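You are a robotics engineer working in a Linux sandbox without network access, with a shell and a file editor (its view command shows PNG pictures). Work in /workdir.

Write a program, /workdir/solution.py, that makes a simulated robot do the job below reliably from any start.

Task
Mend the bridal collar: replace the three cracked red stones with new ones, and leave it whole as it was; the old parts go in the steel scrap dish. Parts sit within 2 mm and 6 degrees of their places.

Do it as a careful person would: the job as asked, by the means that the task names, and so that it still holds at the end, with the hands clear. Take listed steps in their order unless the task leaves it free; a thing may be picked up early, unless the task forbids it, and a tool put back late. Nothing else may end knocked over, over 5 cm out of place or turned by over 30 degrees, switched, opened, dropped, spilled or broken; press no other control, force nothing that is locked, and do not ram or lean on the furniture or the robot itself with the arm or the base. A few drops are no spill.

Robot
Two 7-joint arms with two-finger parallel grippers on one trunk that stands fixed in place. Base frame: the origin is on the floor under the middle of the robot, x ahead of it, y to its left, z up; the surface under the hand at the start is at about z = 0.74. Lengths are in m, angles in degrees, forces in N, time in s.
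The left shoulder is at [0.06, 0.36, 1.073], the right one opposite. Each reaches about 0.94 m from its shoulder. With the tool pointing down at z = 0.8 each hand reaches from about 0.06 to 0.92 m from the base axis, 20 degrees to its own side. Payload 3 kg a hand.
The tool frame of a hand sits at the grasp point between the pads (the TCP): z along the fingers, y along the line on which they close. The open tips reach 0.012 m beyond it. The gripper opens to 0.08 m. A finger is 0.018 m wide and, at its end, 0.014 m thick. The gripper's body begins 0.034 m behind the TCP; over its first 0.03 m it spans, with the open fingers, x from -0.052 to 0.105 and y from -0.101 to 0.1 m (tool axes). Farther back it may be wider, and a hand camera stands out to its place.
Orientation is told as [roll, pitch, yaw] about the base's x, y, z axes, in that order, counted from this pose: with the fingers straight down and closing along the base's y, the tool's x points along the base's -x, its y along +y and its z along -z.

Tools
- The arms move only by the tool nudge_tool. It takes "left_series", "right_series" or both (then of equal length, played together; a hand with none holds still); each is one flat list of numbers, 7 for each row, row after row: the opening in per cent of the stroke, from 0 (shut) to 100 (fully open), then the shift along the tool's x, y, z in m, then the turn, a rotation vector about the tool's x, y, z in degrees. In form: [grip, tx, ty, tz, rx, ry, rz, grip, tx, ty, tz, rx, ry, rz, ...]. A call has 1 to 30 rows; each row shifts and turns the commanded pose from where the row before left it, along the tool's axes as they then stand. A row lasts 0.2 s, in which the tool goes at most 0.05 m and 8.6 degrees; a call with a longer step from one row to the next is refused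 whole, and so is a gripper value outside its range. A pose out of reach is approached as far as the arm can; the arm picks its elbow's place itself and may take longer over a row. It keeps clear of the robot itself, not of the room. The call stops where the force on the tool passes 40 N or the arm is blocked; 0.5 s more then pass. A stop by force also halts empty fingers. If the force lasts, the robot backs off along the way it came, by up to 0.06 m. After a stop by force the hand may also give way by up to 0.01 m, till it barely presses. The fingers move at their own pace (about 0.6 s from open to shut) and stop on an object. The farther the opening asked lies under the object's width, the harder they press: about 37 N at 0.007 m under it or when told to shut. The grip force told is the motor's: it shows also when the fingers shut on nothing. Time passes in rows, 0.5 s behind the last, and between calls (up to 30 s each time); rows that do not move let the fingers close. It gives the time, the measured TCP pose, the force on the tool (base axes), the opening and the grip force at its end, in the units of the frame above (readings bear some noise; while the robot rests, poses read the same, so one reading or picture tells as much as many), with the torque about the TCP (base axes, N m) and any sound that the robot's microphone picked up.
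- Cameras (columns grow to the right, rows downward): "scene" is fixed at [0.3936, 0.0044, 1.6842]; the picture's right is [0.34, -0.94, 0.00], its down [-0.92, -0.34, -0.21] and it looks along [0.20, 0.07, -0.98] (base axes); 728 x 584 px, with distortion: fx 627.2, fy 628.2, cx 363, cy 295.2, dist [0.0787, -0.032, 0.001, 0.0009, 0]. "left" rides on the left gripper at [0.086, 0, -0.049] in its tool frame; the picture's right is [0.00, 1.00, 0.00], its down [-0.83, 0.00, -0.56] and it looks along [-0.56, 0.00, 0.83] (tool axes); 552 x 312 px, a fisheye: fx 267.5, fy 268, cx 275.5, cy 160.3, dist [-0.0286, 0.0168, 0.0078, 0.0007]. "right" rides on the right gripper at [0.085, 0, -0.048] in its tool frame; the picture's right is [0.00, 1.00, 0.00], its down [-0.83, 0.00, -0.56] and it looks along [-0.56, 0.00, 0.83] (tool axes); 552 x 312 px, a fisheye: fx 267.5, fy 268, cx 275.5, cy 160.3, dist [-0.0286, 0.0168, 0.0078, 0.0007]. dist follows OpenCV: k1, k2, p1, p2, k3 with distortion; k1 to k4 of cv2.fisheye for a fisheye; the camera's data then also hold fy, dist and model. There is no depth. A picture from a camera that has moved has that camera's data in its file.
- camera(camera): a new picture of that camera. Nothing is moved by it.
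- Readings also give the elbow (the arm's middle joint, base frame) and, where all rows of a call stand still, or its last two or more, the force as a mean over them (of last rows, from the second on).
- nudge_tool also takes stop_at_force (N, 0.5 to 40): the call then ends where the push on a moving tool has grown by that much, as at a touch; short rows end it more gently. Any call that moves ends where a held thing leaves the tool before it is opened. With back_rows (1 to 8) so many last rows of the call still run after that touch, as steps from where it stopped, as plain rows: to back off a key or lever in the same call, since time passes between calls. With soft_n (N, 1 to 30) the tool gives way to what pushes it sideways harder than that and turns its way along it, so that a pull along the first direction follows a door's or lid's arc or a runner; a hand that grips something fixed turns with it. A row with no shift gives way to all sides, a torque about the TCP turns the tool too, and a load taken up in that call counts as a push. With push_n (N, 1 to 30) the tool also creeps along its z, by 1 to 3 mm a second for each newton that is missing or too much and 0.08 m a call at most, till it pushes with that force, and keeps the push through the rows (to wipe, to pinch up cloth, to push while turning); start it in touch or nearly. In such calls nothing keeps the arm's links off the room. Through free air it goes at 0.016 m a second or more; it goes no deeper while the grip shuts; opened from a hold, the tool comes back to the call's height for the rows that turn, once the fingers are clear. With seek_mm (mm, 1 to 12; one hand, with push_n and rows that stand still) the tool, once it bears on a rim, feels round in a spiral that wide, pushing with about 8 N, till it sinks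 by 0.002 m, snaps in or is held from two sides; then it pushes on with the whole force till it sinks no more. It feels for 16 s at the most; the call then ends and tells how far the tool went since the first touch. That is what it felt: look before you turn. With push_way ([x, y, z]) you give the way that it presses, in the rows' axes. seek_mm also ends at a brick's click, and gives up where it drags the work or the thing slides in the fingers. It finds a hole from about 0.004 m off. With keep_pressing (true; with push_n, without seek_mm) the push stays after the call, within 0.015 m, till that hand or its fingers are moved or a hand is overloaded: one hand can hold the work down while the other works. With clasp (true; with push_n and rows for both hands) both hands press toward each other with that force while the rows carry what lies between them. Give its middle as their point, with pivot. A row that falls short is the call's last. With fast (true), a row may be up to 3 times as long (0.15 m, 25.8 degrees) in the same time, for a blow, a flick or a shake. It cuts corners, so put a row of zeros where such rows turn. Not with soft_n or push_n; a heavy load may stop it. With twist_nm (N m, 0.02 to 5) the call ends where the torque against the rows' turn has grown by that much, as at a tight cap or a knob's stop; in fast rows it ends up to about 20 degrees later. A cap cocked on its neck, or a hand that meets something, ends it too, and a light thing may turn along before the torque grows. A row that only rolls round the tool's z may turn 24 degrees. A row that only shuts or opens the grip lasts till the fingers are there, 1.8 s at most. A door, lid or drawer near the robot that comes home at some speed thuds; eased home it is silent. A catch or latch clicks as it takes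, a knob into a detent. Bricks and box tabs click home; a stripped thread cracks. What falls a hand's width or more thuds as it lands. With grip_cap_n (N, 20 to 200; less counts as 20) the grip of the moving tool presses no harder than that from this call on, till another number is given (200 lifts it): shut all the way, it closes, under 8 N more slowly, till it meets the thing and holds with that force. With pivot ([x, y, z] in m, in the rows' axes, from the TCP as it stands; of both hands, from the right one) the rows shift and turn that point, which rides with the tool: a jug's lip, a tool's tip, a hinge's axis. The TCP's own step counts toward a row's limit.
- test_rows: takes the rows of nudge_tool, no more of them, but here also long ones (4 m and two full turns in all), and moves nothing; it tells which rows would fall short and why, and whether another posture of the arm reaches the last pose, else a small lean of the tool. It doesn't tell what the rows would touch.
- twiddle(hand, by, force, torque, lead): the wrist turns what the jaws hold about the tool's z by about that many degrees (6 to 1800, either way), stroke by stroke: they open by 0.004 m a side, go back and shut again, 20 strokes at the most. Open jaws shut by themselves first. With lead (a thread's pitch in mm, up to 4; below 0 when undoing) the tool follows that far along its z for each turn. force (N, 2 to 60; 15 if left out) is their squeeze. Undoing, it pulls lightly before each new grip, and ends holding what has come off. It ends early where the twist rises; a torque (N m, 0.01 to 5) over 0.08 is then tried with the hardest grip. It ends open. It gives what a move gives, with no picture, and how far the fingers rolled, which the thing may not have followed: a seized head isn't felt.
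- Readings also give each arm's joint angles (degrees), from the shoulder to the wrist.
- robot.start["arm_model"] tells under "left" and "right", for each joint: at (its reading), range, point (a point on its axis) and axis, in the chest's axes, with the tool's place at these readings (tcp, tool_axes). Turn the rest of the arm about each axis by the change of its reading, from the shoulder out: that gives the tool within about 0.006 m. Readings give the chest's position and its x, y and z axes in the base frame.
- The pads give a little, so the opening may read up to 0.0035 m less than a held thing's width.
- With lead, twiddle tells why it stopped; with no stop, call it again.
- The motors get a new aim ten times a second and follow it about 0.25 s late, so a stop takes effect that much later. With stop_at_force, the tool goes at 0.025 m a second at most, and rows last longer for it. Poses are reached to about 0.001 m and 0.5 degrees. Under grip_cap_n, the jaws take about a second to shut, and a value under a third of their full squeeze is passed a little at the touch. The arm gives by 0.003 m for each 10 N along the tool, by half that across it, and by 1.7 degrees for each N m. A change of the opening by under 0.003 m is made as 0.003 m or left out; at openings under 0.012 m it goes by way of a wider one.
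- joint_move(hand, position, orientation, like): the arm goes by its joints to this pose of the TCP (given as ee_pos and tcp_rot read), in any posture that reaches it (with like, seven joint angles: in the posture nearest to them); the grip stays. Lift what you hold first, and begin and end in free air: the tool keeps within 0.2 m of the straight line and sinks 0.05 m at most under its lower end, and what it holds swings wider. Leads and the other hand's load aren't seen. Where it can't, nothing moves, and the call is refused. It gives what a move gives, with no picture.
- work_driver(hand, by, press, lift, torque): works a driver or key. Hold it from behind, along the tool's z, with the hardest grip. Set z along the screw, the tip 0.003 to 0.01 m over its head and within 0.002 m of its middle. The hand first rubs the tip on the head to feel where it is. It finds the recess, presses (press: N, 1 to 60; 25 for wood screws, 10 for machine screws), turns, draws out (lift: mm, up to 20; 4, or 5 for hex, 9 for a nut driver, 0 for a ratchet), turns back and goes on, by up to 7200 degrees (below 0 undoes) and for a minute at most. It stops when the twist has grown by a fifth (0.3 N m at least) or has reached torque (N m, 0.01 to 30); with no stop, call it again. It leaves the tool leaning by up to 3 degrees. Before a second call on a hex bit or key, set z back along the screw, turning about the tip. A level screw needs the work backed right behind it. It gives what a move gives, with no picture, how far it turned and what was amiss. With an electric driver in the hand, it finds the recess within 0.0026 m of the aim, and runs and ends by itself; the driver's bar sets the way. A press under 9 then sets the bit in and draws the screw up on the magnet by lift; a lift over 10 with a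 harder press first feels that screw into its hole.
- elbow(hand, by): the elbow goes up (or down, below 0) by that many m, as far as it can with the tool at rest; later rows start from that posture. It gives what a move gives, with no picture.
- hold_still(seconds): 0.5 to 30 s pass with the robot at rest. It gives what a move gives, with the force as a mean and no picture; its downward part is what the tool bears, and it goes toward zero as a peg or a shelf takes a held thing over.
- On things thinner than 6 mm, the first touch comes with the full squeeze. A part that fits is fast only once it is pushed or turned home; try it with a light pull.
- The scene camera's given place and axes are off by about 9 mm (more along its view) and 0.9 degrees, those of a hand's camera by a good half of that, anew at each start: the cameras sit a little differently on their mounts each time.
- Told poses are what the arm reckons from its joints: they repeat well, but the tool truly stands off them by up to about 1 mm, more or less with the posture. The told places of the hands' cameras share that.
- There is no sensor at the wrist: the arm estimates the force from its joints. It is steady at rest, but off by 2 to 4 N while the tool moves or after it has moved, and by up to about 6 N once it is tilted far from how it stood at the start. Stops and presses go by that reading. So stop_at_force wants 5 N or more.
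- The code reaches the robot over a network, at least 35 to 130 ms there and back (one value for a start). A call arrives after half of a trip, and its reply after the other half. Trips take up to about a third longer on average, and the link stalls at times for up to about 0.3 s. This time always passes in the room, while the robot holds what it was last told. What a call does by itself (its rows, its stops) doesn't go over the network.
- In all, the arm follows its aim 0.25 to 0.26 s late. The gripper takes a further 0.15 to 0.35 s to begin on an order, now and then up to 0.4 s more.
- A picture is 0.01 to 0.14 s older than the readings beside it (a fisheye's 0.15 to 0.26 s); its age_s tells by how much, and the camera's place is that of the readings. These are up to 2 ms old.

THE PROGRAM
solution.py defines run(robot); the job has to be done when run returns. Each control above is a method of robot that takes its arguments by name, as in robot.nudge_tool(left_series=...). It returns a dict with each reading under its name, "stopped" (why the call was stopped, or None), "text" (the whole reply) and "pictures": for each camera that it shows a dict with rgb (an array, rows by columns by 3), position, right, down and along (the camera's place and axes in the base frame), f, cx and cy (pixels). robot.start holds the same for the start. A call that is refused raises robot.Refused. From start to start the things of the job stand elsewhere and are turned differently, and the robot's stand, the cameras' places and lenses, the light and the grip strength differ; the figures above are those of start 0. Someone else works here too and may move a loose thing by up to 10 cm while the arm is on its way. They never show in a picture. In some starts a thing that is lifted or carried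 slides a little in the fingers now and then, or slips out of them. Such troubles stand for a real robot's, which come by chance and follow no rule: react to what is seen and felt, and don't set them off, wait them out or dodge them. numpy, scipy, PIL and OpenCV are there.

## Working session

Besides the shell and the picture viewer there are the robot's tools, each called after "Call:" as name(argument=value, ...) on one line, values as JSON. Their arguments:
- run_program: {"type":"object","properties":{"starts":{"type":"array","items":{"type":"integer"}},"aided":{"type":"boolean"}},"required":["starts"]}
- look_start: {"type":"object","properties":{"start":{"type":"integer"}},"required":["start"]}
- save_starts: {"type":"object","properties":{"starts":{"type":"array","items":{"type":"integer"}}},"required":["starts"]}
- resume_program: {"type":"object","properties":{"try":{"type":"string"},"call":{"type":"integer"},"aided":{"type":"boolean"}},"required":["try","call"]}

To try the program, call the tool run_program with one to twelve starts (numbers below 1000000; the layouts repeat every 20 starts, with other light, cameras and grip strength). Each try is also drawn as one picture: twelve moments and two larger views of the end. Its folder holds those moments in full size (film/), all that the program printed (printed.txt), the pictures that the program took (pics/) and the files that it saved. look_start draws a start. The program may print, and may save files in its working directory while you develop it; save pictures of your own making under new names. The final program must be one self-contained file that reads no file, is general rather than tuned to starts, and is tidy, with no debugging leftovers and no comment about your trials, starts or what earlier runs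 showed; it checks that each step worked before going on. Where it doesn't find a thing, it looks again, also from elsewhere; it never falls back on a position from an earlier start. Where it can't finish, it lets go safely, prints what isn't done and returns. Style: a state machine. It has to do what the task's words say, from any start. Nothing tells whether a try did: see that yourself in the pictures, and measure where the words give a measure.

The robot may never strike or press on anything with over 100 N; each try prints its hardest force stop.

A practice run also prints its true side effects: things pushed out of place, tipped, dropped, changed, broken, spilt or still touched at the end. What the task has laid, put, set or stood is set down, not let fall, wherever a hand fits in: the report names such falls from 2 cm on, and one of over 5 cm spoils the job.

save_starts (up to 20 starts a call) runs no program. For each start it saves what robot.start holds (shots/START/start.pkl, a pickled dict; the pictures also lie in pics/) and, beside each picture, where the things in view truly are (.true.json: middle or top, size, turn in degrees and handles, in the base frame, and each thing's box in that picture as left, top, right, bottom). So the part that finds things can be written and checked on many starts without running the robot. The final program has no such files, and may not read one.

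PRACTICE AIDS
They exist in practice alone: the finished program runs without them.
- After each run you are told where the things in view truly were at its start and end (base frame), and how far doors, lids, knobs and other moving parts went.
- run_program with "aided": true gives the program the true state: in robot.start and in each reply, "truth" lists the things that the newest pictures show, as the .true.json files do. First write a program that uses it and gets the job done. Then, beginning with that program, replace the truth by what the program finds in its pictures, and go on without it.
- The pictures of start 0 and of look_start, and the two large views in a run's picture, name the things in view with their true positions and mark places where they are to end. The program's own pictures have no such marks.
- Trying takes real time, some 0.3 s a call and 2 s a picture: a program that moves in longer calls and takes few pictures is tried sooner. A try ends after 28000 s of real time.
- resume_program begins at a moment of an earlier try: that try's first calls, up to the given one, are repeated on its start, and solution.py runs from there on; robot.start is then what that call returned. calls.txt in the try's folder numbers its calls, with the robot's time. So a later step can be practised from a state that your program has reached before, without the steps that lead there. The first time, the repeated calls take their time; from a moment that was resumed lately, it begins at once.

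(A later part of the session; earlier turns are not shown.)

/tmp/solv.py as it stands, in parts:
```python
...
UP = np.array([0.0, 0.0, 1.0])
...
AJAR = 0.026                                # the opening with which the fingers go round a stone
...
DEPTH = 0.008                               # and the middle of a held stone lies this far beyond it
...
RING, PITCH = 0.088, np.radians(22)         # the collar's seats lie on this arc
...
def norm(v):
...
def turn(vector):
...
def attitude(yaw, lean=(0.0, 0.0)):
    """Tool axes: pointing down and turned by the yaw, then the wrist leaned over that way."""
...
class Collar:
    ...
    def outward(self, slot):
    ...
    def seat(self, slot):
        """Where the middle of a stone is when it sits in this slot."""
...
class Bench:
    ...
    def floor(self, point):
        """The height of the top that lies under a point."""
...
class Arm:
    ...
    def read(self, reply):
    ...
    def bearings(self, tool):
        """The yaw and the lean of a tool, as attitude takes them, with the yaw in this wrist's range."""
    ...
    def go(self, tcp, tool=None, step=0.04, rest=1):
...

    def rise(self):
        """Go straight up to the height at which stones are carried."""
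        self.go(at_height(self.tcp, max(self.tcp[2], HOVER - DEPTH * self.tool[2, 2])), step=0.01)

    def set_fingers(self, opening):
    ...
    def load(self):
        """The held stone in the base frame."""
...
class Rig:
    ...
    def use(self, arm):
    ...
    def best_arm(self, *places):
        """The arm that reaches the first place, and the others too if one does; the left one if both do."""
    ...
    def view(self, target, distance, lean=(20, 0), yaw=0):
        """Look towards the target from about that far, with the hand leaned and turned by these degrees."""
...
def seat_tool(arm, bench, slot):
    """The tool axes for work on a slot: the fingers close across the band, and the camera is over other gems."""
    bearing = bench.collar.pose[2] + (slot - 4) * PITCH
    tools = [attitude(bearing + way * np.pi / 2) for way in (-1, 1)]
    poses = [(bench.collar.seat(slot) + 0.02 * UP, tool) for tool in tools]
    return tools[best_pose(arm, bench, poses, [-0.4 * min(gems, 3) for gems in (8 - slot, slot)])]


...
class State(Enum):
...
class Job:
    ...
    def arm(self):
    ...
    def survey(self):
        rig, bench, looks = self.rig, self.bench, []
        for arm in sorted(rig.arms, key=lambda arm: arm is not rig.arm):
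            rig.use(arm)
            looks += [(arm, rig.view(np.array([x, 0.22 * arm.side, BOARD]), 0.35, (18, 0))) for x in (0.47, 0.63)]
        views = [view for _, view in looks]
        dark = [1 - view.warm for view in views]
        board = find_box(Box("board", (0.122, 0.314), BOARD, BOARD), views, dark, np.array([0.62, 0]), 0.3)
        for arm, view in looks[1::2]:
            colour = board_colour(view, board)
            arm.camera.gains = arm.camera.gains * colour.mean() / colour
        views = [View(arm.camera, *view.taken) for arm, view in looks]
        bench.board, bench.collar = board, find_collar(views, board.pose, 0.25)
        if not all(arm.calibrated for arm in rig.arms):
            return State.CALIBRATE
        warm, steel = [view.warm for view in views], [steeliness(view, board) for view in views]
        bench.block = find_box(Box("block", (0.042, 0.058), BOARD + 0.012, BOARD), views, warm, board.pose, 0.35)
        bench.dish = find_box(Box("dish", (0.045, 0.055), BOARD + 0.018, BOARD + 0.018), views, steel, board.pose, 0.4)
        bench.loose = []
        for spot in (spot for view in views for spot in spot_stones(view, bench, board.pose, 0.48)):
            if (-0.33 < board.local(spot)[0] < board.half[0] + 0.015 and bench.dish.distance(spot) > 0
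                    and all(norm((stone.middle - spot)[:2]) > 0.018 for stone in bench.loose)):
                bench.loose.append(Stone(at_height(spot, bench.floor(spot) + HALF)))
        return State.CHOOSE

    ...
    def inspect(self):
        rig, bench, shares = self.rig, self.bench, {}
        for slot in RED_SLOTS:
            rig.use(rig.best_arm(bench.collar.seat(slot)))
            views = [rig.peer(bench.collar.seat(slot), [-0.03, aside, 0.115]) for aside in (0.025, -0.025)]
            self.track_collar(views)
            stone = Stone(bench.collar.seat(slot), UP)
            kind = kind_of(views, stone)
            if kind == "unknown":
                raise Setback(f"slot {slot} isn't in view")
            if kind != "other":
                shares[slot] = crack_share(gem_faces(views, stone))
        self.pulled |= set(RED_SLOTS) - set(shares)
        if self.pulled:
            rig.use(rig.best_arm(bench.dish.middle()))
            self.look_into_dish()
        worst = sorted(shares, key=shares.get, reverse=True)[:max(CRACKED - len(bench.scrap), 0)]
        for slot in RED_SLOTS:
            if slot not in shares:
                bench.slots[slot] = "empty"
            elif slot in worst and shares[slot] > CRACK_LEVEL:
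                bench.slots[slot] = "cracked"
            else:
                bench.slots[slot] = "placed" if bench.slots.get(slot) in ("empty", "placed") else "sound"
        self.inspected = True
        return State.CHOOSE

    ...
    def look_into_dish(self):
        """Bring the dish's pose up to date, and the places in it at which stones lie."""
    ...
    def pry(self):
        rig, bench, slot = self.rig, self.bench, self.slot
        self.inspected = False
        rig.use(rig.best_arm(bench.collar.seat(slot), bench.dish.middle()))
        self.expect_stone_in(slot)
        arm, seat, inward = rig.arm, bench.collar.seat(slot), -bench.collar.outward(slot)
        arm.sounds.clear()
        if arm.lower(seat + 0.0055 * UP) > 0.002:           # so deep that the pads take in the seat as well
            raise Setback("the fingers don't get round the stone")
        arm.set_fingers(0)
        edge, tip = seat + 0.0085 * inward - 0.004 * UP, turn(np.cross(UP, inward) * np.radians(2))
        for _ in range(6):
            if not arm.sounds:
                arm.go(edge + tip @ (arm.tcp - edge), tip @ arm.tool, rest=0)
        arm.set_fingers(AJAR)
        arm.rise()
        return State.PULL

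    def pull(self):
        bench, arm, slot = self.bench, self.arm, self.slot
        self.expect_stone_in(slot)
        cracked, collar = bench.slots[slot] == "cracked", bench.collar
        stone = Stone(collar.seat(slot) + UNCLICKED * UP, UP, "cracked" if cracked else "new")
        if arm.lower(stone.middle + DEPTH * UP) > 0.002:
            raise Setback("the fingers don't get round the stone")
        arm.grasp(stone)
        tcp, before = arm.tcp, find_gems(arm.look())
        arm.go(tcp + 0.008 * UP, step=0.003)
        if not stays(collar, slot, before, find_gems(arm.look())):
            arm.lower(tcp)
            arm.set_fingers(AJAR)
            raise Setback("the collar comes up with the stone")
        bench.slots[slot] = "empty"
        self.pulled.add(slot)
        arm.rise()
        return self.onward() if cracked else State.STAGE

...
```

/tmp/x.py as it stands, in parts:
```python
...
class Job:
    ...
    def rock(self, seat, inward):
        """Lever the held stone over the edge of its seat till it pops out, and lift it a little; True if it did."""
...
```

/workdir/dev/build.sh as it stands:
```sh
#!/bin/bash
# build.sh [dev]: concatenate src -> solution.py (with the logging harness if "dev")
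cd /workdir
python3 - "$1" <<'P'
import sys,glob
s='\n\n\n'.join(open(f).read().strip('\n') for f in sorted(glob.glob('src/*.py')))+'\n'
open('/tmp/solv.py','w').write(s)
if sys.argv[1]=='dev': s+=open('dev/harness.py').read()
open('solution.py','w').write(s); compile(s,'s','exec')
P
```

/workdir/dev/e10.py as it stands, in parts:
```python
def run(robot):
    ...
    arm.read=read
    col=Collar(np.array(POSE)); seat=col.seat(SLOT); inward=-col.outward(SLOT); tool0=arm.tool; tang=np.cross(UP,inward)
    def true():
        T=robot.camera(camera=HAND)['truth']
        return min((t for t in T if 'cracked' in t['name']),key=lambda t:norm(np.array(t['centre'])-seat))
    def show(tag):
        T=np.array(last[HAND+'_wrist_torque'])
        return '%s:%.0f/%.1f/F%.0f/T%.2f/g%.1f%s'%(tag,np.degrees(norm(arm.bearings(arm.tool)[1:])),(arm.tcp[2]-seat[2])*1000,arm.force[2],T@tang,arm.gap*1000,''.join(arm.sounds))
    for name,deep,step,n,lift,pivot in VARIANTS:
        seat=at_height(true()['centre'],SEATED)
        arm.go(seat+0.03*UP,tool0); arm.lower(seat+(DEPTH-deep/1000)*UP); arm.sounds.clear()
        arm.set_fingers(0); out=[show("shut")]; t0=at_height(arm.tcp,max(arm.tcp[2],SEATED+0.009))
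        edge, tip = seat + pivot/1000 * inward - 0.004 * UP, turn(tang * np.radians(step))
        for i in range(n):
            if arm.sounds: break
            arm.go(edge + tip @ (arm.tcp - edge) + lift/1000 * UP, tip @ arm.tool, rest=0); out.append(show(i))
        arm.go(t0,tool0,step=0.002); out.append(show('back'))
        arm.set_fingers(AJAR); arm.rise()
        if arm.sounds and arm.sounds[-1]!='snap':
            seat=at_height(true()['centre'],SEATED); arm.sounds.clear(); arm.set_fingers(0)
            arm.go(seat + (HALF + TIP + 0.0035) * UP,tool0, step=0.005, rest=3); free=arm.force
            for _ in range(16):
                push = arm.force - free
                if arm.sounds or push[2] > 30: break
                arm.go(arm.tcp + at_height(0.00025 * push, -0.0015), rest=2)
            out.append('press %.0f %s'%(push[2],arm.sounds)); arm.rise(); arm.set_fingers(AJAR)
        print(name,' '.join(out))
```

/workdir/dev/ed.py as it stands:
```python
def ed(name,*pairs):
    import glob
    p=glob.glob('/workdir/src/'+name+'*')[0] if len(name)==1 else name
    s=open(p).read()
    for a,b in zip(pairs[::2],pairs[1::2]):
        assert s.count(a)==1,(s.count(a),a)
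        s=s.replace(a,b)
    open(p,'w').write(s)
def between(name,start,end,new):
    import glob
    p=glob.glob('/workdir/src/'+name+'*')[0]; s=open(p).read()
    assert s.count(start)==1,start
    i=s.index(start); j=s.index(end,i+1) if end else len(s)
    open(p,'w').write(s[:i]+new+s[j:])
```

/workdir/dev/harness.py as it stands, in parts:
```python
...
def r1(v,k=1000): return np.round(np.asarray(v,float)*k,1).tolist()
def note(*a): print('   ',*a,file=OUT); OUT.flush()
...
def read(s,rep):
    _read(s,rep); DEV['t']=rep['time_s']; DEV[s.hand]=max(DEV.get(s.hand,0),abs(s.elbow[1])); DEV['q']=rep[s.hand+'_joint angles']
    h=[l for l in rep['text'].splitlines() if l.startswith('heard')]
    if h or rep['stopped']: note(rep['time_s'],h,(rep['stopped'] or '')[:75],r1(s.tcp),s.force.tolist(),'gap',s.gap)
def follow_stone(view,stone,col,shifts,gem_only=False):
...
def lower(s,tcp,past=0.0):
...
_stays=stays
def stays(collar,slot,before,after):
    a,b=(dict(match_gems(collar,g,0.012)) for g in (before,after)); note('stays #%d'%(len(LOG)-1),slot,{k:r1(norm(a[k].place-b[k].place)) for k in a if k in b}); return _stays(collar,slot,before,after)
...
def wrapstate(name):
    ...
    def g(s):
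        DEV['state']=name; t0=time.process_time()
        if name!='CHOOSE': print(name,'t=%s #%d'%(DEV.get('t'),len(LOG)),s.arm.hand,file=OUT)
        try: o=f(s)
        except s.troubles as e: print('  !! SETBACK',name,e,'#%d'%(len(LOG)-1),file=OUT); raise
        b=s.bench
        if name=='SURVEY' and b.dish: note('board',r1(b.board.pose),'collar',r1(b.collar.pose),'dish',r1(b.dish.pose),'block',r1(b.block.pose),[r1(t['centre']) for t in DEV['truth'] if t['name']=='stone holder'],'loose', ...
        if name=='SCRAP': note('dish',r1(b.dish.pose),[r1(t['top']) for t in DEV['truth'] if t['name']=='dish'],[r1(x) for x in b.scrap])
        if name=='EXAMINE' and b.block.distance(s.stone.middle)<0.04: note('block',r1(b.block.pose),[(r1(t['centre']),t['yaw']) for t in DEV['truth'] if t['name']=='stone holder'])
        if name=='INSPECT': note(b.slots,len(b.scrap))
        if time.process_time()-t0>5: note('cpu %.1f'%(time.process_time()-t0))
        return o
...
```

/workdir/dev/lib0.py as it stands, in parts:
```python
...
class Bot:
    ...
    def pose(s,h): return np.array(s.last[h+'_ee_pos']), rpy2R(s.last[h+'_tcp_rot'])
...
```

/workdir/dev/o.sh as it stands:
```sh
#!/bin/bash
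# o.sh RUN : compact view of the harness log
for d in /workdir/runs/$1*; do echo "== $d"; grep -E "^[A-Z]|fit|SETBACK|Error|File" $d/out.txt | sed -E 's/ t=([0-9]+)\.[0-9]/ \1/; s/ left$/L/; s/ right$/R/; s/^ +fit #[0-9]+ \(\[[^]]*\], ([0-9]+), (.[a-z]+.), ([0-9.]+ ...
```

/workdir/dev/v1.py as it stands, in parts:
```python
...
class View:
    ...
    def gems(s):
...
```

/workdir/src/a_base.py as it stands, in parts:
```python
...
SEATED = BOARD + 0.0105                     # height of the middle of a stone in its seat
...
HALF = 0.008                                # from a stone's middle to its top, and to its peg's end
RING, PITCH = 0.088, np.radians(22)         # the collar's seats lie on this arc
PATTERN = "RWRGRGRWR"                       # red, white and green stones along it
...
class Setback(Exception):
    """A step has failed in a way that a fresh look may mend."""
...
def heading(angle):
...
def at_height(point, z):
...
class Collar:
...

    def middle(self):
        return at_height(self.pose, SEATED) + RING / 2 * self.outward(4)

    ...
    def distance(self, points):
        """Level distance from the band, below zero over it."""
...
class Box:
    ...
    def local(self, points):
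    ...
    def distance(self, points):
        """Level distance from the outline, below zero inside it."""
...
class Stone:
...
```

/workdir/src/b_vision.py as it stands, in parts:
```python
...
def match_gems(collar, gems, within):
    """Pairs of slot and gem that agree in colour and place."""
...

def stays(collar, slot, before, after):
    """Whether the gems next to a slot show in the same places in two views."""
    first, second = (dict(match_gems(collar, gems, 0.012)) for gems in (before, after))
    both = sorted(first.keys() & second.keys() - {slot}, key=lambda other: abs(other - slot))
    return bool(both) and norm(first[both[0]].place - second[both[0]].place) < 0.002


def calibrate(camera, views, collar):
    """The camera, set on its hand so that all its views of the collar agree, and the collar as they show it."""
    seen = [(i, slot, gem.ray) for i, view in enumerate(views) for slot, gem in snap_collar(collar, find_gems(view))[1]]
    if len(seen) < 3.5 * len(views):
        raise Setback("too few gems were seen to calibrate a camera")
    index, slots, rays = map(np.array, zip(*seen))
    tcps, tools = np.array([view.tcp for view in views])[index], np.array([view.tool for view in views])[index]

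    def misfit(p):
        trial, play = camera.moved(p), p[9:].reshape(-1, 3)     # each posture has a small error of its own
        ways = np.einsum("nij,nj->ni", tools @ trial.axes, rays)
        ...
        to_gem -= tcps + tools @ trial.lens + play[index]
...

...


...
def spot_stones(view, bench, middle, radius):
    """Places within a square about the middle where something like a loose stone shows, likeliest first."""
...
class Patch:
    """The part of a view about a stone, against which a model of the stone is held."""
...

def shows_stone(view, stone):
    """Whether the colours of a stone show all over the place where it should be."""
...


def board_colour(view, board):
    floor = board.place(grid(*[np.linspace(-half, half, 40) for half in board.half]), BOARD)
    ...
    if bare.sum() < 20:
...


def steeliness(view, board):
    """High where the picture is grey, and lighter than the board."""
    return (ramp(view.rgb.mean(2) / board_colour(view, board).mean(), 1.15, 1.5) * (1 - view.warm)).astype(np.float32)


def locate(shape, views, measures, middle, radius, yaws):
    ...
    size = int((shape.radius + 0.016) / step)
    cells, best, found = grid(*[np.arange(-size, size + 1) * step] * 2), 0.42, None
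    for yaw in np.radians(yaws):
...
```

```bash
cd /workdir; python3 - <<'E'
s=open('dev/e10.py').read()
s=s.replace('for name,deep,step,n,lift,pivot in','for name,deep,step,n,lift,pivot,more,mlift in')
s=s.replace("        arm.go(t0,tool0,step=0.002); out.append(show('back'))\n        arm.set_fingers(AJAR); arm.rise()\n",
"""        out=out[:1]+out[-1:]
        m=turn(tang*np.radians(more)); arm.go(edge + m @ (arm.tcp - edge) + mlift/1000 * UP, m @ arm.tool,step=0.002, rest=0); out.append(show('more'))
        arm.set_fingers(AJAR); out.append(show('open')); arm.rise(); t=true(); out.append(str((t['centre'][2],t['tilt'])))
        col.pose[2]=np.radians([c for c in robot.camera(camera=HAND)['truth'] if c['name']=='bridal collar'][0]['yaw']+269.7); inward=-col.outward(SLOT); tang=np.cross(UP,inward)
        tool0=attitude(col.pose[2]+(SLOT-4)*PITCH-np.pi/2)
""").replace('seat+(DEPTH-deep/1000)','seat+(0.009-deep/1000)')
open('dev/e11.py','w').write(s)
E
dev/build.sh; (cat /tmp/solv.py; echo "HAND='right';POSE=[0.77747381,-0.10017358,3.01395514];SLOT=2
VARIANTS=[(str((d,m,l)),d,2,8,0,8.5,m,l) for d,m,l in [(3.5,4,0),(3.5,7,0),(4.5,4,0),(4.5,7,0),(3.5,4,1.5),(4.5,4,1.5),(4.5,7,1.5),(2.5,4,0),(2.5,7,0),(2.5,7,1.5),(3.5,10,0),(4.5,10,0)]]"; cat dev/e11.py) > solution.py
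```

```text
(no output)
```

Call:
resume_program(try="runs/018_start16", call=92, aided=true)

```text
start 16: the program ran to its end; ended at 444 s after 308 calls; force stops 0; side effects: none; picture: runs/023_start16/film.png
truly, at the start (base frame, m): bridal collar middle [0.758, -0.098, 0.752], turned -97.0 degrees; red stone middle [0.785, -0.012, 0.76], turned -97.0 degrees; white stone middle [0.752, -0.015, 0.76], turned -97.0 degrees; red stone middle [0.677, 0.195, 0.757], turned -44.0 degrees; green stone middle [0.7, -0.057, 0.76], turned -97.0 degrees; red stone middle [0.674, 0.238, 0.757], turned 36.0 degrees; green stone middle [0.692, -0.122, 0.76], turned -97.0 degrees; red stone middle [0.706, -0.152, 0.76], turned -97.0 degrees; white stone middle [0.731, -0.175, 0.76], turned -97.0 degrees; red stone middle [0.675, 0.04, 0.757], turned -121.0 degrees; cracked red stone middle [0.722, -0.031, 0.76], turned -97.0 degrees; cracked red stone middle [0.69, -0.089, 0.76], turned -97.0 degrees; cracked red stone middle [0.763, -0.187, 0.76], turned -97.0 degrees; dish top [0.696, -0.283, 0.753], turned -89.0 degrees; steel scrap dish middle [0.696, -0.283, 0.758], turned -89.0 degrees; pink stone middle [0.669, 0.127, 0.765], turned 91.0 degrees
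truly, at the end (base frame, m): bridal collar middle [0.78, 0.0, 0.752], turned 5.0 degrees; red stone middle [0.691, 0.008, 0.76], turned 5.0 degrees; white stone middle [0.701, -0.024, 0.76], turned 5.0 degrees; red stone middle [0.676, 0.201, 0.757], turned -53.0 degrees; green stone middle [0.753, -0.065, 0.76], turned 5.0 degrees; red stone middle [0.674, 0.239, 0.757], turned 36.0 degrees; green stone middle [0.818, -0.059, 0.76], turned 5.0 degrees; red stone middle [0.845, -0.038, 0.76], turned 5.0 degrees; white stone middle [0.861, -0.009, 0.76], turned 5.0 degrees; red stone middle [0.676, 0.04, 0.757], turned -121.0 degrees; cracked red stone middle [0.723, -0.05, 0.76], turned -56.0 degrees; cracked red stone middle [0.786, -0.068, 0.76], turned 5.0 degrees; cracked red stone middle [0.866, 0.024, 0.76], turned 5.0 degrees; dish top [0.697, -0.282, 0.753], turned -89.0 degrees; grey work board middle [0.733, -0.076, 0.744], turned -89.0 degrees; purple stone middle [0.705, 0.116, 0.765], turned 91.0 degrees
(3.5, 4, 0) shut:0/5.0/F-0/T0.16/g18.2 1:4/5.6/F0/T-0.17/g18.2pop more:8/6.4/F0/T0.12/g17.0pop open:8/6.4/F0/T0.23/g25.9pop (0.761, 0) press 14 ['snap']
(3.5, 7, 0) shut:0/5.7/F-0/T0.25/g17.6 1:4/6.8/F-0/T0.28/g17.0pop more:11/7.7/F1/T0.04/g16.6pop open:11/7.7/F-1/T0.23/g25.9pop (0.761, 0) press 16 ['snap']
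(4.5, 4, 0) shut:0/5.2/F-0/T0.33/g18.2 2:6/5.8/F0/T0.01/g17.9pop more:10/6.5/F2/T-0.01/g17.0pop open:10/6.3/F1/T0.15/g25.9pop (0.761, 0) press 14 ['snap']
(4.5, 7, 0) shut:0/3.9/F1/T0.12/g18.2 2:6/5.8/F-1/T-0.07/g18.2pop more:13/6.7/F-0/T-0.41/g17.0pop open:13/7.0/F2/T-0.16/g25.9pop (0.761, 0) press 15 ['snap']
(3.5, 4, 1.5) shut:0/5.7/F0/T0.07/g18.2 1:4/6.3/F2/T0.17/g17.3pop more:8/7.5/F-1/T-0.07/g16.6pop open:8/7.7/F0/T-0.03/g25.9pop (0.761, 0) press 15 ['snap']
(4.5, 4, 1.5) shut:0/5.3/F0/T-0.06/g18.2 2:6/5.6/F1/T0.14/g18.2pop more:10/7.5/F1/T-0.25/g17.0pop open:10/8.2/F1/T-0.15/g25.9pop (0.761, 0) press 13 ['snap']
(4.5, 7, 1.5) shut:0/4.5/F1/T-0.15/g18.2 3:8/5.3/F0/T-0.14/g18.2pop more:14/7.4/F1/T-0.27/g17.0pop open:15/7.7/F0/T0.03/g25.9pop (0.761, 0) press 15 ['snap']
(2.5, 4, 0) shut:0/6.2/F0/T-0.05/g17.0pop shut:0/6.2/F0/T-0.05/g17.0pop more:4/7.0/F-0/T-0.30/g17.0popsnap open:4/7.0/F-0/T-0.10/g25.9popsnap (0.76, 0)
(2.5, 7, 0) shut:0/6.1/F-1/T-0.07/g17.0 1:4/7.1/F-1/T-0.07/g17.0pop more:11/8.4/F0/T-0.27/g16.6pop open:11/7.6/F1/T-0.12/g25.9pop (0.761, 0) press 13 ['snap']
(2.5, 7, 1.5) shut:0/6.6/F-0/T-0.15/g17.6 0:2/6.8/F1/T-0.31/g17.0pop more:9/9.5/F1/T-0.32/g16.6pop open:9/9.3/F0/T-0.34/g26.6pop (0.761, 0) press 15 ['snap']
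(3.5, 10, 0) shut:0/5.2/F0/T-0.02/g18.2 2:6/6.0/F-1/T-0.05/g18.2pop more:16/7.5/F0/T-0.35/g17.0pop open:16/8.6/F2/T-0.07/g25.9pop (0.761, 0) press 14 ['snap']
(4.5, 10, 0) shut:0/3.9/F-0/T-0.11/g18.2 2:5/4.8/F-1/T-0.45/g18.6pop more:15/6.8/F1/T-0.60/g17.0pop open:16/8.3/F4/T-0.31/g25.9pop (0.761, 0) press 13 ['snap']
```

```bash
cd /workdir; python3 - <<'E'
s=open('dev/e11.py').read()
s=s.replace("        T=np.array(last[HAND+'_wrist_torque'])\n        return '%s:%.0f/%.1f/F%.0f/T%.2f/g%.1f%s'%(tag,np.degrees(norm(arm.bearings(arm.tool)[1:])),(arm.tcp[2]-seat[2])*1000,arm.force[2],T@tang,arm.gap*1000,''.join(arm.sounds))",
"        c=[c for c in robot.camera(camera=HAND)['truth'] if c['name']=='bridal collar'][0]\n        return '%s:%.0f/%.1f/g%.1f/Y%.0f,%d%s'%(tag,np.degrees(norm(arm.bearings(arm.tool)[1:])),(arm.tcp[2]-seat[2])*1000,arm.gap*1000,c['yaw'],c['tilt'],''.join(arm.sounds))")
s=s.replace("        out=out[:1]+out[-1:]\n","").replace("arm.rise(); arm.set_fingers(AJAR)\n","arm.rise(); arm.set_fingers(AJAR); out.append(show('end'))\n")
open('dev/e12.py','w').write(s)
E
(cat /tmp/solv.py; echo "HAND='right';POSE=[0.77747381,-0.10017358,3.01395514];SLOT=2
VARIANTS=[(str((d,m,l)),d,2,8,0,8.5,m,l) for d,m,l in [(3.5,4,0),(3.5,7,0),(2.5,5,1),(2.5,4,2),(2,5,1)]]"; cat dev/e12.py) > solution.py
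```

```text
(no output)
```

Call:
resume_program(try="runs/018_start16", call=92, aided=true)

```text
start 16: the program ran to its end; ended at 240 s after 137 calls; force stops 0; side effects: none; picture: runs/024_start16/film.png
truly, at the start (base frame, m): bridal collar middle [0.758, -0.098, 0.752], turned -97.0 degrees; red stone middle [0.785, -0.012, 0.76], turned -97.0 degrees; white stone middle [0.752, -0.015, 0.76], turned -97.0 degrees; red stone middle [0.677, 0.195, 0.757], turned -44.0 degrees; green stone middle [0.7, -0.057, 0.76], turned -97.0 degrees; red stone middle [0.674, 0.238, 0.757], turned 36.0 degrees; green stone middle [0.692, -0.122, 0.76], turned -97.0 degrees; red stone middle [0.706, -0.152, 0.76], turned -97.0 degrees; white stone middle [0.731, -0.175, 0.76], turned -97.0 degrees; red stone middle [0.675, 0.04, 0.757], turned -121.0 degrees; cracked red stone middle [0.722, -0.031, 0.76], turned -97.0 degrees; cracked red stone middle [0.69, -0.089, 0.76], turned -97.0 degrees; cracked red stone middle [0.763, -0.187, 0.76], turned -97.0 degrees; dish top [0.696, -0.283, 0.753], turned -89.0 degrees; steel scrap dish middle [0.696, -0.283, 0.758], turned -89.0 degrees; pink stone middle [0.669, 0.127, 0.765], turned 91.0 degrees
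truly, at the end (base frame, m): bridal collar middle [0.786, -0.062, 0.752], turned -52.0 degrees; red stone middle [0.744, 0.017, 0.76], turned -52.0 degrees; white stone middle [0.723, -0.009, 0.76], turned -52.0 degrees; red stone middle [0.677, 0.195, 0.757], turned -44.0 degrees; green stone middle [0.717, -0.074, 0.76], turned -52.0 degrees; red stone middle [0.674, 0.238, 0.757], turned 36.0 degrees; green stone middle [0.758, -0.126, 0.76], turned -52.0 degrees; red stone middle [0.79, -0.137, 0.76], turned -52.0 degrees; white stone middle [0.823, -0.135, 0.76], turned -52.0 degrees; red stone middle [0.675, 0.04, 0.757], turned -121.0 degrees; cracked red stone middle [0.714, -0.041, 0.76], turned -86.0 degrees; cracked red stone middle [0.732, -0.104, 0.76], turned -52.0 degrees; cracked red stone middle [0.853, -0.12, 0.76], turned -52.0 degrees; dish top [0.696, -0.282, 0.753], turned -89.0 degrees; grey work board middle [0.733, -0.077, 0.744], turned -89.0 degrees; purple stone middle [0.709, 0.11, 0.765], turned 91.0 degrees
(3.5, 4, 0) shut:0/5.9/g17.3/Y-84,0pop more:4/6.3/g17.0/Y-82,0popsnap open:4/6.2/g25.9/Y-82,0popsnap (0.76, 0)
(3.5, 7, 0) shut:0/5.1/g18.2/Y-82,0 0:2/5.4/g18.2/Y-81,0 1:4/5.7/g18.2/Y-81,0 2:6/6.0/g18.2/Y-79,0pop more:13/7.1/g17.0/Y-78,0pop open:13/7.4/g25.9/Y-78,0pop (0.761, 0) press 15 ['snap'] end:0/29.6/g25.9/Y-78,0snap
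(2.5, 5, 1) shut:0/6.6/g17.3/Y-70,0 0:2/6.8/g17.0/Y-68,0pop more:7/8.7/g16.6/Y-68,0pop open:7/8.6/g25.6/Y-68,0pop (0.761, 0) press 17 ['snap'] end:0/29.8/g25.9/Y-68,0snap
(2.5, 4, 2) shut:0/6.3/g17.0/Y-54,0pop more:4/8.3/g17.0/Y-53,1pop open:4/8.6/g25.9/Y-52,0pop (0.761, 0) press 15 ['snap'] end:0/30.9/g25.9/Y-52,0snap
(2, 5, 1) shut:0/8.7/g16.6/Y-52,0pop more:5/9.0/g16.6/Y-52,0pop open:5/8.8/g25.6/Y-52,0pop (0.761, 0) press 15 ['snap'] end:0/31.0/g25.9/Y-52,0snap
```

```bash
cd /workdir
cd dev; python3 - <<'E'
from ed import *
ed('a','''    def middle(self):
        return at_height(self.pose, SEATED) + RING''','''    def flat(self, slot):
        """The bearing of the outermost of the six flat sides of a slot's seat."""
        return self.pose[2] + np.pi / 3 * round((slot - 4) * PITCH / (np.pi / 3))

    def middle(self):
        return at_height(self.pose, SEATED) + RING''')
ed('c','''the fingers close across the band, and the camera is over other gems."""
    bearing = bench.collar.pose[2] + (slot - 4) * PITCH
    tools = [attitude(bearing + way * np.pi / 2) for way in (-1, 1)]''','''the pads face flats of its seat, and the camera is over other gems."""
    tools = [attitude(bench.collar.flat(slot) + way * np.pi / 2) for way in (-1, 1)]''')
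between('d','        arm, seat, inward = rig.arm','    def pull(self)','''        arm, seat, inward = rig.arm, bench.collar.seat(slot), -heading(bench.collar.flat(slot))
        if arm.lower(seat + 0.0058 * UP) > 0.002:           # so deep that the pads take in the seat as well
            raise Setback("the fingers don't get round the stone")
        arm.sounds.clear()
        arm.set_fingers(0)
        edge = seat + 0.0085 * inward - 0.004 * UP
        for _ in range(5):
            if not arm.sounds:
                arm.rock(edge, inward, 2)
        for _ in range(2):                                  # on past the pop, or the stone snaps back
            arm.rock(edge, inward, 4, lift=0.0007)
        arm.set_fingers(AJAR)
        arm.rise()
        if arm.sounds[-1:] == ["snap"]:
            raise Setback("the stone has snapped back into its seat")
        return State.PULL

''')
ed('c','''    def rise(self):''','''    def rock(self, edge, way, degrees, lift=0.0):
        """Tip the hand over that way about an edge."""
        tip = turn(np.cross(UP, way) * np.radians(degrees))
        self.go(edge + tip @ (self.tcp - edge) + lift * UP, tip @ self.tool, rest=0)

    def rise(self):''')
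between('b','def stays(','def calibrate','''def stays(collar, slot, before, after):
    """Whether the coloured gems in the other slots show at the same places in two views."""
    first, second = (dict(match_gems(collar, gems, 0.012)) for gems in (before, after))
    both = [other for other in first if other in second and other != slot and PATTERN[other] != "W"]
    return bool(both) and max(norm(first[other].place - second[other].place) for other in both) < 0.0015


''')
between('b','def shows_stone(','def board_colour','''def shows_stone(view, stone, collar):
    """Whether something like a stone fills the place where this one should be."""
    return Patch(view, stone.middle, collar).body.reshape(64, 64)[22:42, 22:42].mean() > 0.6


''')
ed('b','.mean(), 1.15, 1.5)','.mean(), 1.08, 1.3)','* step] * 2), 0.42, None','* step] * 2), 0.4, None')
ed('d','shows_stone(view, stone)','shows_stone(view, stone, bench.collar)',
'''        if self.pulled:
            rig.use(rig.best_arm(bench.dish.middle()))
            self.look_into_dish()
''','''        rig.use(rig.best_arm(bench.dish.middle()))
        self.look_into_dish()
''','''        for spot in (spot for view in views for spot in spot_stones(view, bench, board.pose, 0.48)):
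            if (-0.33 < board.local(spot)[0] < board.half[0] + 0.015 and bench.dish.distance(spot) > 0
                    and all(norm((stone.middle - spot)[:2]) > 0.018 for stone in bench.loose)):
                bench.loose.append(Stone(at_height(spot, bench.floor(spot) + HALF)))
''','''        sightings = [(view.at, spot - view.at) for view in views for spot in spot_stones(view, bench, board.pose, 0.48)]
        for lens, way in sorted(sightings, key=lambda sighting: norm(sighting[1])):
            spot = lens + way * (bench.floor(lens + way) + HALF - lens[2]) / way[2]
            if (-0.33 < board.local(spot)[0] < board.half[0] + 0.015 and bench.dish.distance(spot) > 0
                    and all(norm((stone.middle - spot)[:2]) > 0.018 for stone in bench.loose)):
                bench.loose.append(Stone(spot))
''')
ed('harness.py',"DEV[s.hand]=max(DEV.get(s.hand,0),abs(s.elbow[1]));","DEV[s.hand]=max(DEV.get(s.hand,0),abs(s.elbow[1]));\n    if s.hand=='right' and -s.elbow[1]>0.395: note('ELBOW',DEV['state'],r1(s.elbow),r1(s.tcp),np.degrees(s.bearings(s.tool)).round().tolist())\n   ",
"        if name=='INSPECT'","        if name in('PRY','PULL','PRESS'): note('collar yaw',round(np.degrees(b.collar.pose[2]),1))\n        if name=='INSPECT'")
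E
cd ..; dev/build.sh dev
```

```text
(no output)
```

Call:
run_program(starts=[1,2,16], aided=true)

```text
start 1: the program ran to its end; ended at 487 s after 356 calls; force stops 0; side effects: none; picture: runs/025_start1/film.png
truly, at the start (base frame, m): bridal collar middle [0.706, 0.084, 0.752], turned -83.0 degrees; red stone middle [0.711, 0.173, 0.76], turned -83.0 degrees; white stone middle [0.679, 0.162, 0.76], turned -83.0 degrees; red stone middle [0.656, 0.432, 0.748], turned 177.0 degrees; green stone middle [0.64, 0.109, 0.76], turned -83.0 degrees; red stone middle [0.738, 0.331, 0.757], turned 90.0 degrees; green stone middle [0.648, 0.044, 0.76], turned -83.0 degrees; red stone middle [0.67, 0.018, 0.76], turned -83.0 degrees; white stone middle [0.699, 0.002, 0.76], turned -83.0 degrees; red stone middle [0.671, 0.378, 0.757], turned -103.0 degrees; cracked red stone middle [0.654, 0.139, 0.76], turned -83.0 degrees; cracked red stone middle [0.637, 0.075, 0.76], turned -83.0 degrees; cracked red stone middle [0.733, -0.001, 0.76], turned -83.0 degrees; dish top [0.64, -0.118, 0.753], turned -91.0 degrees; steel scrap dish middle [0.64, -0.118, 0.758], turned -91.0 degrees; pink stone middle [0.631, 0.292, 0.765], turned 89.0 degrees
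truly, at the end (base frame, m): bridal collar middle [0.705, 0.087, 0.752], turned -83.0 degrees; red stone middle [0.71, 0.177, 0.76], turned -83.0 degrees; white stone middle [0.679, 0.165, 0.76], turned -83.0 degrees; red stone middle [0.733, 0.002, 0.76], turned -106.0 degrees; green stone middle [0.639, 0.112, 0.76], turned -83.0 degrees; red stone middle [0.637, 0.079, 0.76], turned 8.0 degrees; green stone middle [0.648, 0.047, 0.76], turned -83.0 degrees; red stone middle [0.67, 0.021, 0.76], turned -83.0 degrees; white stone middle [0.699, 0.006, 0.76], turned -83.0 degrees; red stone middle [0.654, 0.142, 0.76], turned 158.0 degrees; cracked red stone middle [0.64, -0.118, 0.761], turned 147.0 degrees; cracked red stone middle [0.641, -0.091, 0.761], turned -73.0 degrees; cracked red stone middle [0.64, -0.145, 0.761], turned -150.0 degrees; dish top [0.64, -0.118, 0.753], turned -91.0 degrees; pink stone middle [0.631, 0.292, 0.765], turned 89.0 degrees; stone holder middle [0.651, 0.292, 0.755], turned -91.0 degrees
The collar is mended, and the cracked stones are in the dish.

start 2: the program ran to its end; ended at 431 s after 327 calls; force stops 0; side effects: none; picture: runs/025_start2/film.png
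truly, at the start (base frame, m): bridal collar middle [0.606, -0.017, 0.752], turned -77.0 degrees; red stone middle [0.602, 0.072, 0.76], turned -77.0 degrees; white stone middle [0.572, 0.058, 0.76], turned -77.0 degrees; red stone middle [0.494, 0.029, 0.748], turned 170.0 degrees; green stone middle [0.538, 0.001, 0.76], turned -77.0 degrees; red stone middle [0.55, 0.334, 0.748], turned -60.0 degrees; green stone middle [0.553, -0.063, 0.76], turned -77.0 degrees; red stone middle [0.577, -0.086, 0.76], turned -77.0 degrees; white stone middle [0.608, -0.099, 0.76], turned -77.0 degrees; red stone middle [0.544, 0.237, 0.757], turned 79.0 degrees; cracked red stone middle [0.55, 0.033, 0.76], turned -77.0 degrees; cracked red stone middle [0.539, -0.032, 0.76], turned -77.0 degrees; cracked red stone middle [0.642, -0.099, 0.76], turned -77.0 degrees; dish top [0.595, -0.205, 0.753], turned -90.0 degrees; purple stone middle [0.615, 0.187, 0.765], turned 90.0 degrees; pink stone middle [0.575, 0.205, 0.765], turned 90.0 degrees
truly, at the end (base frame, m): bridal collar middle [0.605, -0.014, 0.752], turned -77.0 degrees; red stone middle [0.6, 0.075, 0.76], turned -77.0 degrees; white stone middle [0.57, 0.06, 0.76], turned -77.0 degrees; red stone middle [0.641, -0.096, 0.76], turned 152.0 degrees; green stone middle [0.537, 0.004, 0.76], turned -77.0 degrees; red stone middle [0.538, -0.03, 0.76], turned -47.0 degrees; green stone middle [0.552, -0.06, 0.76], turned -77.0 degrees; red stone middle [0.576, -0.084, 0.76], turned -77.0 degrees; white stone middle [0.607, -0.096, 0.76], turned -77.0 degrees; red stone middle [0.548, 0.035, 0.76], turned -58.0 degrees; cracked red stone middle [0.595, -0.231, 0.761], turned -31.0 degrees; cracked red stone middle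 [0.595, -0.204, 0.761], turned -90.0 degrees; cracked red stone middle [0.595, -0.177, 0.761], turned 32.0 degrees; dish top [0.595, -0.205, 0.753], turned -90.0 degrees; steel scrap dish middle [0.595, -0.205, 0.758], turned -90.0 degrees; pink stone middle [0.575, 0.205, 0.765], turned 90.0 degrees
The collar is mended, and the cracked stones are in the dish.

start 16: the program ran to its end; ended at 805 s after 583 calls; force stops 0; side effects: none; picture: runs/025_start16/film.png
truly, at the start (base frame, m): bridal collar middle [0.758, -0.098, 0.752], turned -97.0 degrees; red stone middle [0.785, -0.012, 0.76], turned -97.0 degrees; white stone middle [0.752, -0.015, 0.76], turned -97.0 degrees; red stone middle [0.677, 0.195, 0.757], turned -44.0 degrees; green stone middle [0.7, -0.057, 0.76], turned -97.0 degrees; red stone middle [0.674, 0.238, 0.757], turned 36.0 degrees; green stone middle [0.692, -0.122, 0.76], turned -97.0 degrees; red stone middle [0.706, -0.152, 0.76], turned -97.0 degrees; white stone middle [0.731, -0.175, 0.76], turned -97.0 degrees; red stone middle [0.675, 0.04, 0.757], turned -121.0 degrees; cracked red stone middle [0.722, -0.031, 0.76], turned -97.0 degrees; cracked red stone middle [0.69, -0.089, 0.76], turned -97.0 degrees; cracked red stone middle [0.763, -0.187, 0.76], turned -97.0 degrees; dish top [0.696, -0.283, 0.753], turned -89.0 degrees; steel scrap dish middle [0.696, -0.283, 0.758], turned -89.0 degrees; pink stone middle [0.669, 0.127, 0.765], turned 91.0 degrees
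truly, at the end (base frame, m): bridal collar middle [0.757, -0.096, 0.752], turned -97.0 degrees; red stone middle [0.784, -0.01, 0.76], turned -97.0 degrees; white stone middle [0.751, -0.014, 0.76], turned -97.0 degrees; red stone middle [0.689, -0.087, 0.76], turned 97.0 degrees; green stone middle [0.7, -0.055, 0.76], turned -97.0 degrees; red stone middle [0.721, -0.03, 0.76], turned 28.0 degrees; green stone middle [0.692, -0.121, 0.76], turned -97.0 degrees; red stone middle [0.706, -0.151, 0.76], turned -97.0 degrees; white stone middle [0.731, -0.173, 0.76], turned -97.0 degrees; red stone middle [0.763, -0.185, 0.76], turned 73.0 degrees; cracked red stone middle [0.697, -0.309, 0.761], turned -31.0 degrees; cracked red stone middle [0.695, -0.277, 0.761], turned -86.0 degrees; cracked red stone middle [0.694, -0.249, 0.761], turned 34.0 degrees; dish top [0.696, -0.283, 0.753], turned -89.0 degrees; steel scrap dish middle [0.696, -0.283, 0.758], turned -89.0 degrees
Pry: the stone has snapped back into its seat.
Pry: the stone has snapped back into its seat.
Pry: the stone has snapped back into its seat.
Pry: the stone has snapped back into its seat.
Pry: the stone has snapped back into its seat.
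Pry: the stone has snapped back into its seat.
The collar is mended, and the cracked stones are in the dish.
```

```bash
cd /workdir; dev/o.sh 025; grep -hE "stays|heard: pop|ELBOW|collar yaw" runs/025*/out.txt | cut -c1-110 | sed 's/^ *//' | tr '\n' ';'
```

```text
== /workdir/runs/025_start1
SURV0#0L CALI13#4R CALI31#11R SURV57#18L INSP71#22R PRY119#33L PULL138#34L SCRA148#37L EXAM164#38L (180 'unknown' 0.0|180) PICK173#41L STAG188#42L EXAM201#42L (94 'unknown' 0.0|90) PICK208#45L STAG222#46L EXAM233#46L (0 'new' 0.07|0) PICK242#49L INSE253#50L PRES265#51L PRY281#52L PULL298#53L SCRA309#56L EXAM321#57L (0 'new' 0.04|0) PICK330#60L INSE340#61L PRES352#62L PRY368#63L PULL383#64L SCRA393#67L EXAM406#68L (0 'new' 0.07|0) PICK416#71L INSE430#72L PRES442#73L INSP457#74L END 486 elbows 0.5 0.3871 
== /workdir/runs/025_start16
SURV0#0L CALI15#4R CALI34#11R SURV60#18L INSP74#22R PRY113#33R PULL128#34R SCRA140#37R EXAM155#38R (0 'new' 0.06|0) PICK166#41L STAG176#42L EXAM189#42L (0 'new' 0.0|0) PICK203#45R INSE214#46R PRES226#47R PRY243#48R   !! SETBACK PRY the stone has snapped back into its seat #48 RECO258#49R SURV261#49R PRY273#53L   !! SETBACK PRY the stone has snapped back into its seat #53 RECO298#54R SURV300#54R PRY313#58L   !! SETBACK PRY the stone has snapped back into its seat #58 RECO337#59R SURV339#59R PRY351#63L PULL373#64R SCRA384#67R EXAM398#68R (0 'new' 0.03|0) PICK408#71L STAG423#72L EXAM435#72L (0 'new' 0.0|0) PICK452#75R INSE463#76R PRES475#77R PRY491#78R   !! SETBACK PRY the stone has snapped back into its seat #78 RECO511#79R SURV512#79R PRY527#83L   !! SETBACK PRY the stone has snapped back into its seat #83 RECO552#84R SURV554#84R PRY566#88L   !! SETBACK PRY the stone has snapped back into its seat #88 RECO590#89R SURV592#89R PRY606#93L PULL629#94R SCRA641#97R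 EXAM659#98R (180 'unknown' 0.0|180) PICK668#101R STAG679#102R EXAM692#102R (97 'unknown' 0.0|90) PICK702#105R STAG714#106R EXAM726#106R (0 'new' 0.01|0) PICK735#109R INSE747#110R PRES758#111R INSP775#112R END 804 elbows 0.3801 0.442 
== /workdir/runs/025_start2
SURV0#0L CALI15#4R CALI33#11R SURV59#18L INSP74#22R PRY109#33R PULL125#34R SCRA137#37R EXAM149#38R (0 'new' 0.04|0) PICK159#41L INSE170#42L PRES184#43L PRY200#44L PULL228#45R SCRA239#48R EXAM251#49R (0 'new' 0.03|0) PICK261#52L INSE275#53L PRES287#54L PRY302#55L PULL325#56R SCRA336#59R EXAM350#60R (0 'new' 0.07|0) PICK360#63L INSE372#64L PRES382#65L INSP399#66L END 430 elbows 0.391 0.468 
133.5 ['heard: pop']  [654.1, 139.9, 766.2] [0.1, 2.7, 0.7] gap 0.017;collar yaw 187.0;stays #36 2 {4: 0.3, 5: 0.4};collar yaw 187.1;collar yaw 186.9;294.1 ['heard: pop']  [637.1, 78.0, 765.8] [-3.3, 0.9, 2.1] gap 0.0172;collar yaw 187.0;stays #55 4 {1: 0.3, 2: 0.1};collar yaw 187.0;collar yaw 186.9;378.9 ['heard: pop']  [732.0, 3.1, 766.3] [0.4, 0.9, 0.8] gap 0.0172;collar yaw 186.7;stays #66 8 {6: 0.2};collar yaw 187.2;collar yaw 187.3;124.1 ['heard: pop']  [722.1, -31.4, 765.2] [0.0, -0.4, -0.5] gap 0.017;125.6 ['heard: pop']  [723.4, -33.2, 767.6] [1.1, -1.0, 0.1] gap 0.017;collar yaw 172.6;stays #36 2 {4: 0.2, 5: 0.2};collar yaw 172.5;ELBOW SCRAP [322.1, -397.2, 1264.0] [696.6, -309.8, 799.7] [91.0, 0.0, 0.0];ELBOW SCRAP [328.9, -396.9, 1253.9] [696.7, -309.6, 782.7] [91.0, 0.0, 0.0];ELBOW SCRAP [332.0, -397.0, 1249.8] [696.7, -309.7, 775.3] [91.0, 0.0, 0.0];ELBOW SCRAP [335.1, -395.9, 1246.1] [697.1, -309.3, 769.1] [91.0, 0.0, 0.0];ELBOW SCRAP [335.1, -395.9, 1245.1] [696.6, -309.2, 768.3] [91.0, 0.0, 0.0];ELBOW SCRAP [323.2, -397.0, 1263.1] [696.8, -309.2, 799.0] [91.0, 0.0, 0.0];ELBOW EXAMINE [-46.0, -414.0, 1377.1] [419.7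, -341.6, 1078.2] [0.0, -0.0, -0.0];ELBOW EXAMINE [-45.1, -412.9, 1378.0] [420.1, -341.4, 1078.4] [0.0, -0.0, -0.0];collar yaw 172.4;254.8 ['heard: pop']  [688.7, -88.2, 765.5] [0.9, -1.0, -0.4] gap 0.017;293.0 ['heard: pop']  [688.5, -88.6, 765.8] [0.0, -0.7, -0.6] gap 0.017;331.8 ['heard: pop']  [688.7, -88.3, 765.4] [-0.3, -0.4, 0.0] gap 0.017;369.6 ['heard: pop']  [688.1, -88.6, 765.0] [-0.2, -0.4, 0.1] gap 0.017;collar yaw 171.7;stays #66 4 {5: 0.5, 6: 0.3, 7: 0.4};collar yaw 171.9;ELBOW EXAMINE [-41.1, -430.0, 1376.0] [420.7, -340.3, 1081.3] [-0.0, 0.0, -0.0];collar yaw 171.7;506.6 ['heard: pop']  [760.1, -185.8, 765.8] [0.2, -1.7, -0.6] gap 0.017;546.5 ['heard: pop']  [762.7, -185.2, 766.3] [-0.6, -1.0, -0.8] gap 0.017;585.3 ['heard: pop']  [762.2, -185.1, 766.1] [0.1, -0.8, -1.1] gap 0.017;625.4 ['heard: pop']  [763.2, -185.3, 765.7] [-0.3, 0.0, -1.5] gap 0.017;collar yaw 172.6;stays #96 8 {6: 0.1};collar yaw 172.9;collar yaw 173.2;ELBOW CHOOSE [-41.0, -442.0, 1372.0] [419.8, -340.6, 1079.9] [0.0, -0.0, -0.0];119.9 ['heard: pop']  [548.7, 32.9, 765.7] [-0.66, 0.06, 0.91] gap 0.0171;collar yaw 193.4;stays #36 2 {4: 0.4};collar yaw 193.1;ELBOW EXAMINE [-45.9, -406.0, 1378.8] [419.7, -340.8, 1080.0] [0.0, -0.0, -0.0];collar yaw 193.3;ELBOW PRY [-45.0, -405.9, 1379.1] [420.0, -340.4, 1079.7] [0.0, 0.0, -0.0];ELBOW PRY [19.0, -396.0, 1395.0] [445.0, -274.8, 1019.5] [22.0, -0.0, -0.0];ELBOW PRY [19.0, -396.0, 1395.0] [445.0, -274.8, 1019.6] [22.0, -0.0, -0.0];222.5 ['heard: pop']  [539.3, -33.6, 765.1] [-2.0, 0.7, -0.1] gap 0.0171;collar yaw 193.3;stays #47 4 {6: 0.4, 7: 0.6};collar yaw 193.3;ELBOW EXAMINE [-35.9, -468.0, 1366.0] [419.3, -339.8, 1080.1] [0.0, -0.0, 0.0];collar yaw 192.7;ELBOW PRY [-40.9, -445.2, 1372.0] [419.3, -339.9, 1080.1] [0.0, -0.0, 0.0];321.1 ['heard: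 pop']  [641.8, -96.9, 766.4] [-0.3, -0.3, 1.6] gap 0.0171;collar yaw 192.8;stays #58 8 {6: 0.1};collar yaw 192.7;ELBOW EXAMINE [-43.8, -423.1, 1376.1] [419.7, -340.9, 1080.2] [0.0, -0.0, -0.0];collar yaw 192.7;ELBOW INSPECT [-43.0, -422.9, 1376.2] [420.1, -340.7, 1080.2] [0.0, -0.0, -0.0];ELBOW CHOOSE [-42.9, -423.1, 1376.0] [419.6, -341.1, 1080.2] [0.0, 0.0, -0.0];
```

```bash
cd /workdir; grep -B2 -A1 "heard: pop" runs/025_start16/out.txt | grep -E "heard|lower" | cut -c1-125 | head -30; awk '$2>=250 && $2<=258' runs/025_start16/calls.txt; python3 - <<'E'
import pickle
L=pickle.load(open('/workdir/runs/025_start16/log.pkl','rb')); print(L[49]['collar'])
E
```

```text
    lower right [722.1, -30.6, 765.3] off [-0.1, -0.3, -0.5] yaw/lean [22.0, -0.0, -0.0] held None F [-0.4, -0.1, -0.3] q [10
    124.1 ['heard: pop']  [722.1, -31.4, 765.2] [0.0, -0.4, -0.5] gap 0.017
    124.9 ['heard: snap']  [722.8, -32.0, 768.0] [-0.3, 0.2, 0.2] gap 0.017
    125.6 ['heard: pop']  [723.4, -33.2, 767.6] [1.1, -1.0, 0.1] gap 0.017
    lower right [688.9, -88.4, 765.3] off [-0.4, 0.1, -0.2] yaw/lean [82.0, -0.0, -0.0] held None F [0.6, -0.7, 0.1] q [7.4, 
    254.8 ['heard: pop']  [688.7, -88.2, 765.5] [0.9, -1.0, -0.4] gap 0.017
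    255.6 ['heard: snap']  [690.3, -88.5, 767.8] [0.2, -1.3, 1.4] gap 0.017
    lower right [686.7, -88.5, 765.3] off [0.1, 0.1, -0.2] yaw/lean [82.0, -0.0, -0.0] held None F [-0.5, -1.2, 0.4] q [7.4, 
    293.0 ['heard: pop']  [688.5, -88.6, 765.8] [0.0, -0.7, -0.6] gap 0.017
    293.8 ['heard: snap']  [689.3, -88.2, 768.3] [0.7, -1.3, 1.9] gap 0.017
    lower right [687.8, -88.4, 765.3] off [0.7, -0.6, 0.2] yaw/lean [82.0, -0.0, -0.0] held None F [-1.1, -0.9, -0.4] q [10.7
    331.8 ['heard: pop']  [688.7, -88.3, 765.4] [-0.3, -0.4, 0.0] gap 0.017
    333.3 ['heard: snap']  [689.9, -88.5, 767.2] [1.7, -1.1, 1.2] gap 0.017
    lower right [687.7, -88.1, 765.3] off [0.0, -0.2, -0.6] yaw/lean [81.0, -0.0, -0.0] held None F [1.2, -1.3, 0.1] q [10.7,
    369.6 ['heard: pop']  [688.1, -88.6, 765.0] [-0.2, -0.4, 0.1] gap 0.017
    lower right [759.6, -186.8, 765.3] off [0.1, -0.2, -0.4] yaw/lean [-38.0, -0.0, -0.0] held None F [-0.7, -1.3, -0.9] q [1
    506.6 ['heard: pop']  [760.1, -185.8, 765.8] [0.2, -1.7, -0.6] gap 0.017
    507.3 ['heard: snap']  [761.2, -184.6, 767.3] [-0.5, -1.2, 0.5] gap 0.017
    lower right [762.1, -185.6, 765.3] off [-0.1, -0.4, 0.5] yaw/lean [-38.0, -0.0, 0.0] held None F [-0.9, -1.4, 0.6] q [14.
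    546.5 ['heard: pop']  [762.7, -185.2, 766.3] [-0.6, -1.0, -0.8] gap 0.017
    548.1 ['heard: snap']  [762.3, -184.4, 767.6] [-0.3, -0.2, 0.1] gap 0.017
    lower right [761.1, -185.7, 765.3] off [0.3, -0.1, 0.5] yaw/lean [-38.0, 0.0, 0.0] held None F [0.2, -0.3, -0.3] q [14.6,
    585.3 ['heard: pop']  [762.2, -185.1, 766.1] [0.1, -0.8, -1.1] gap 0.017
    586.1 ['heard: snap']  [763.2, -184.7, 768.6] [-0.1, -1.4, 0.5] gap 0.017
    lower right [763.1, -185.9, 765.3] off [0.4, -0.1, -0.1] yaw/lean [-37.0, -0.0, -0.0] held None F [0.0, -0.2, -0.2] q [12
    625.4 ['heard: pop']  [763.2, -185.3, 765.7] [-0.3, 0.0, -1.5] gap 0.017
188 251.9 s nudge_tool
189 253.1 s nudge_tool
190 254.0 s nudge_tool
191 254.8 s nudge_tool
192 255.6 s nudge_tool
193 256.3 s nudge_tool
194 257.3 s nudge_tool
[ 0.77613377 -0.099737    3.01242616]
```

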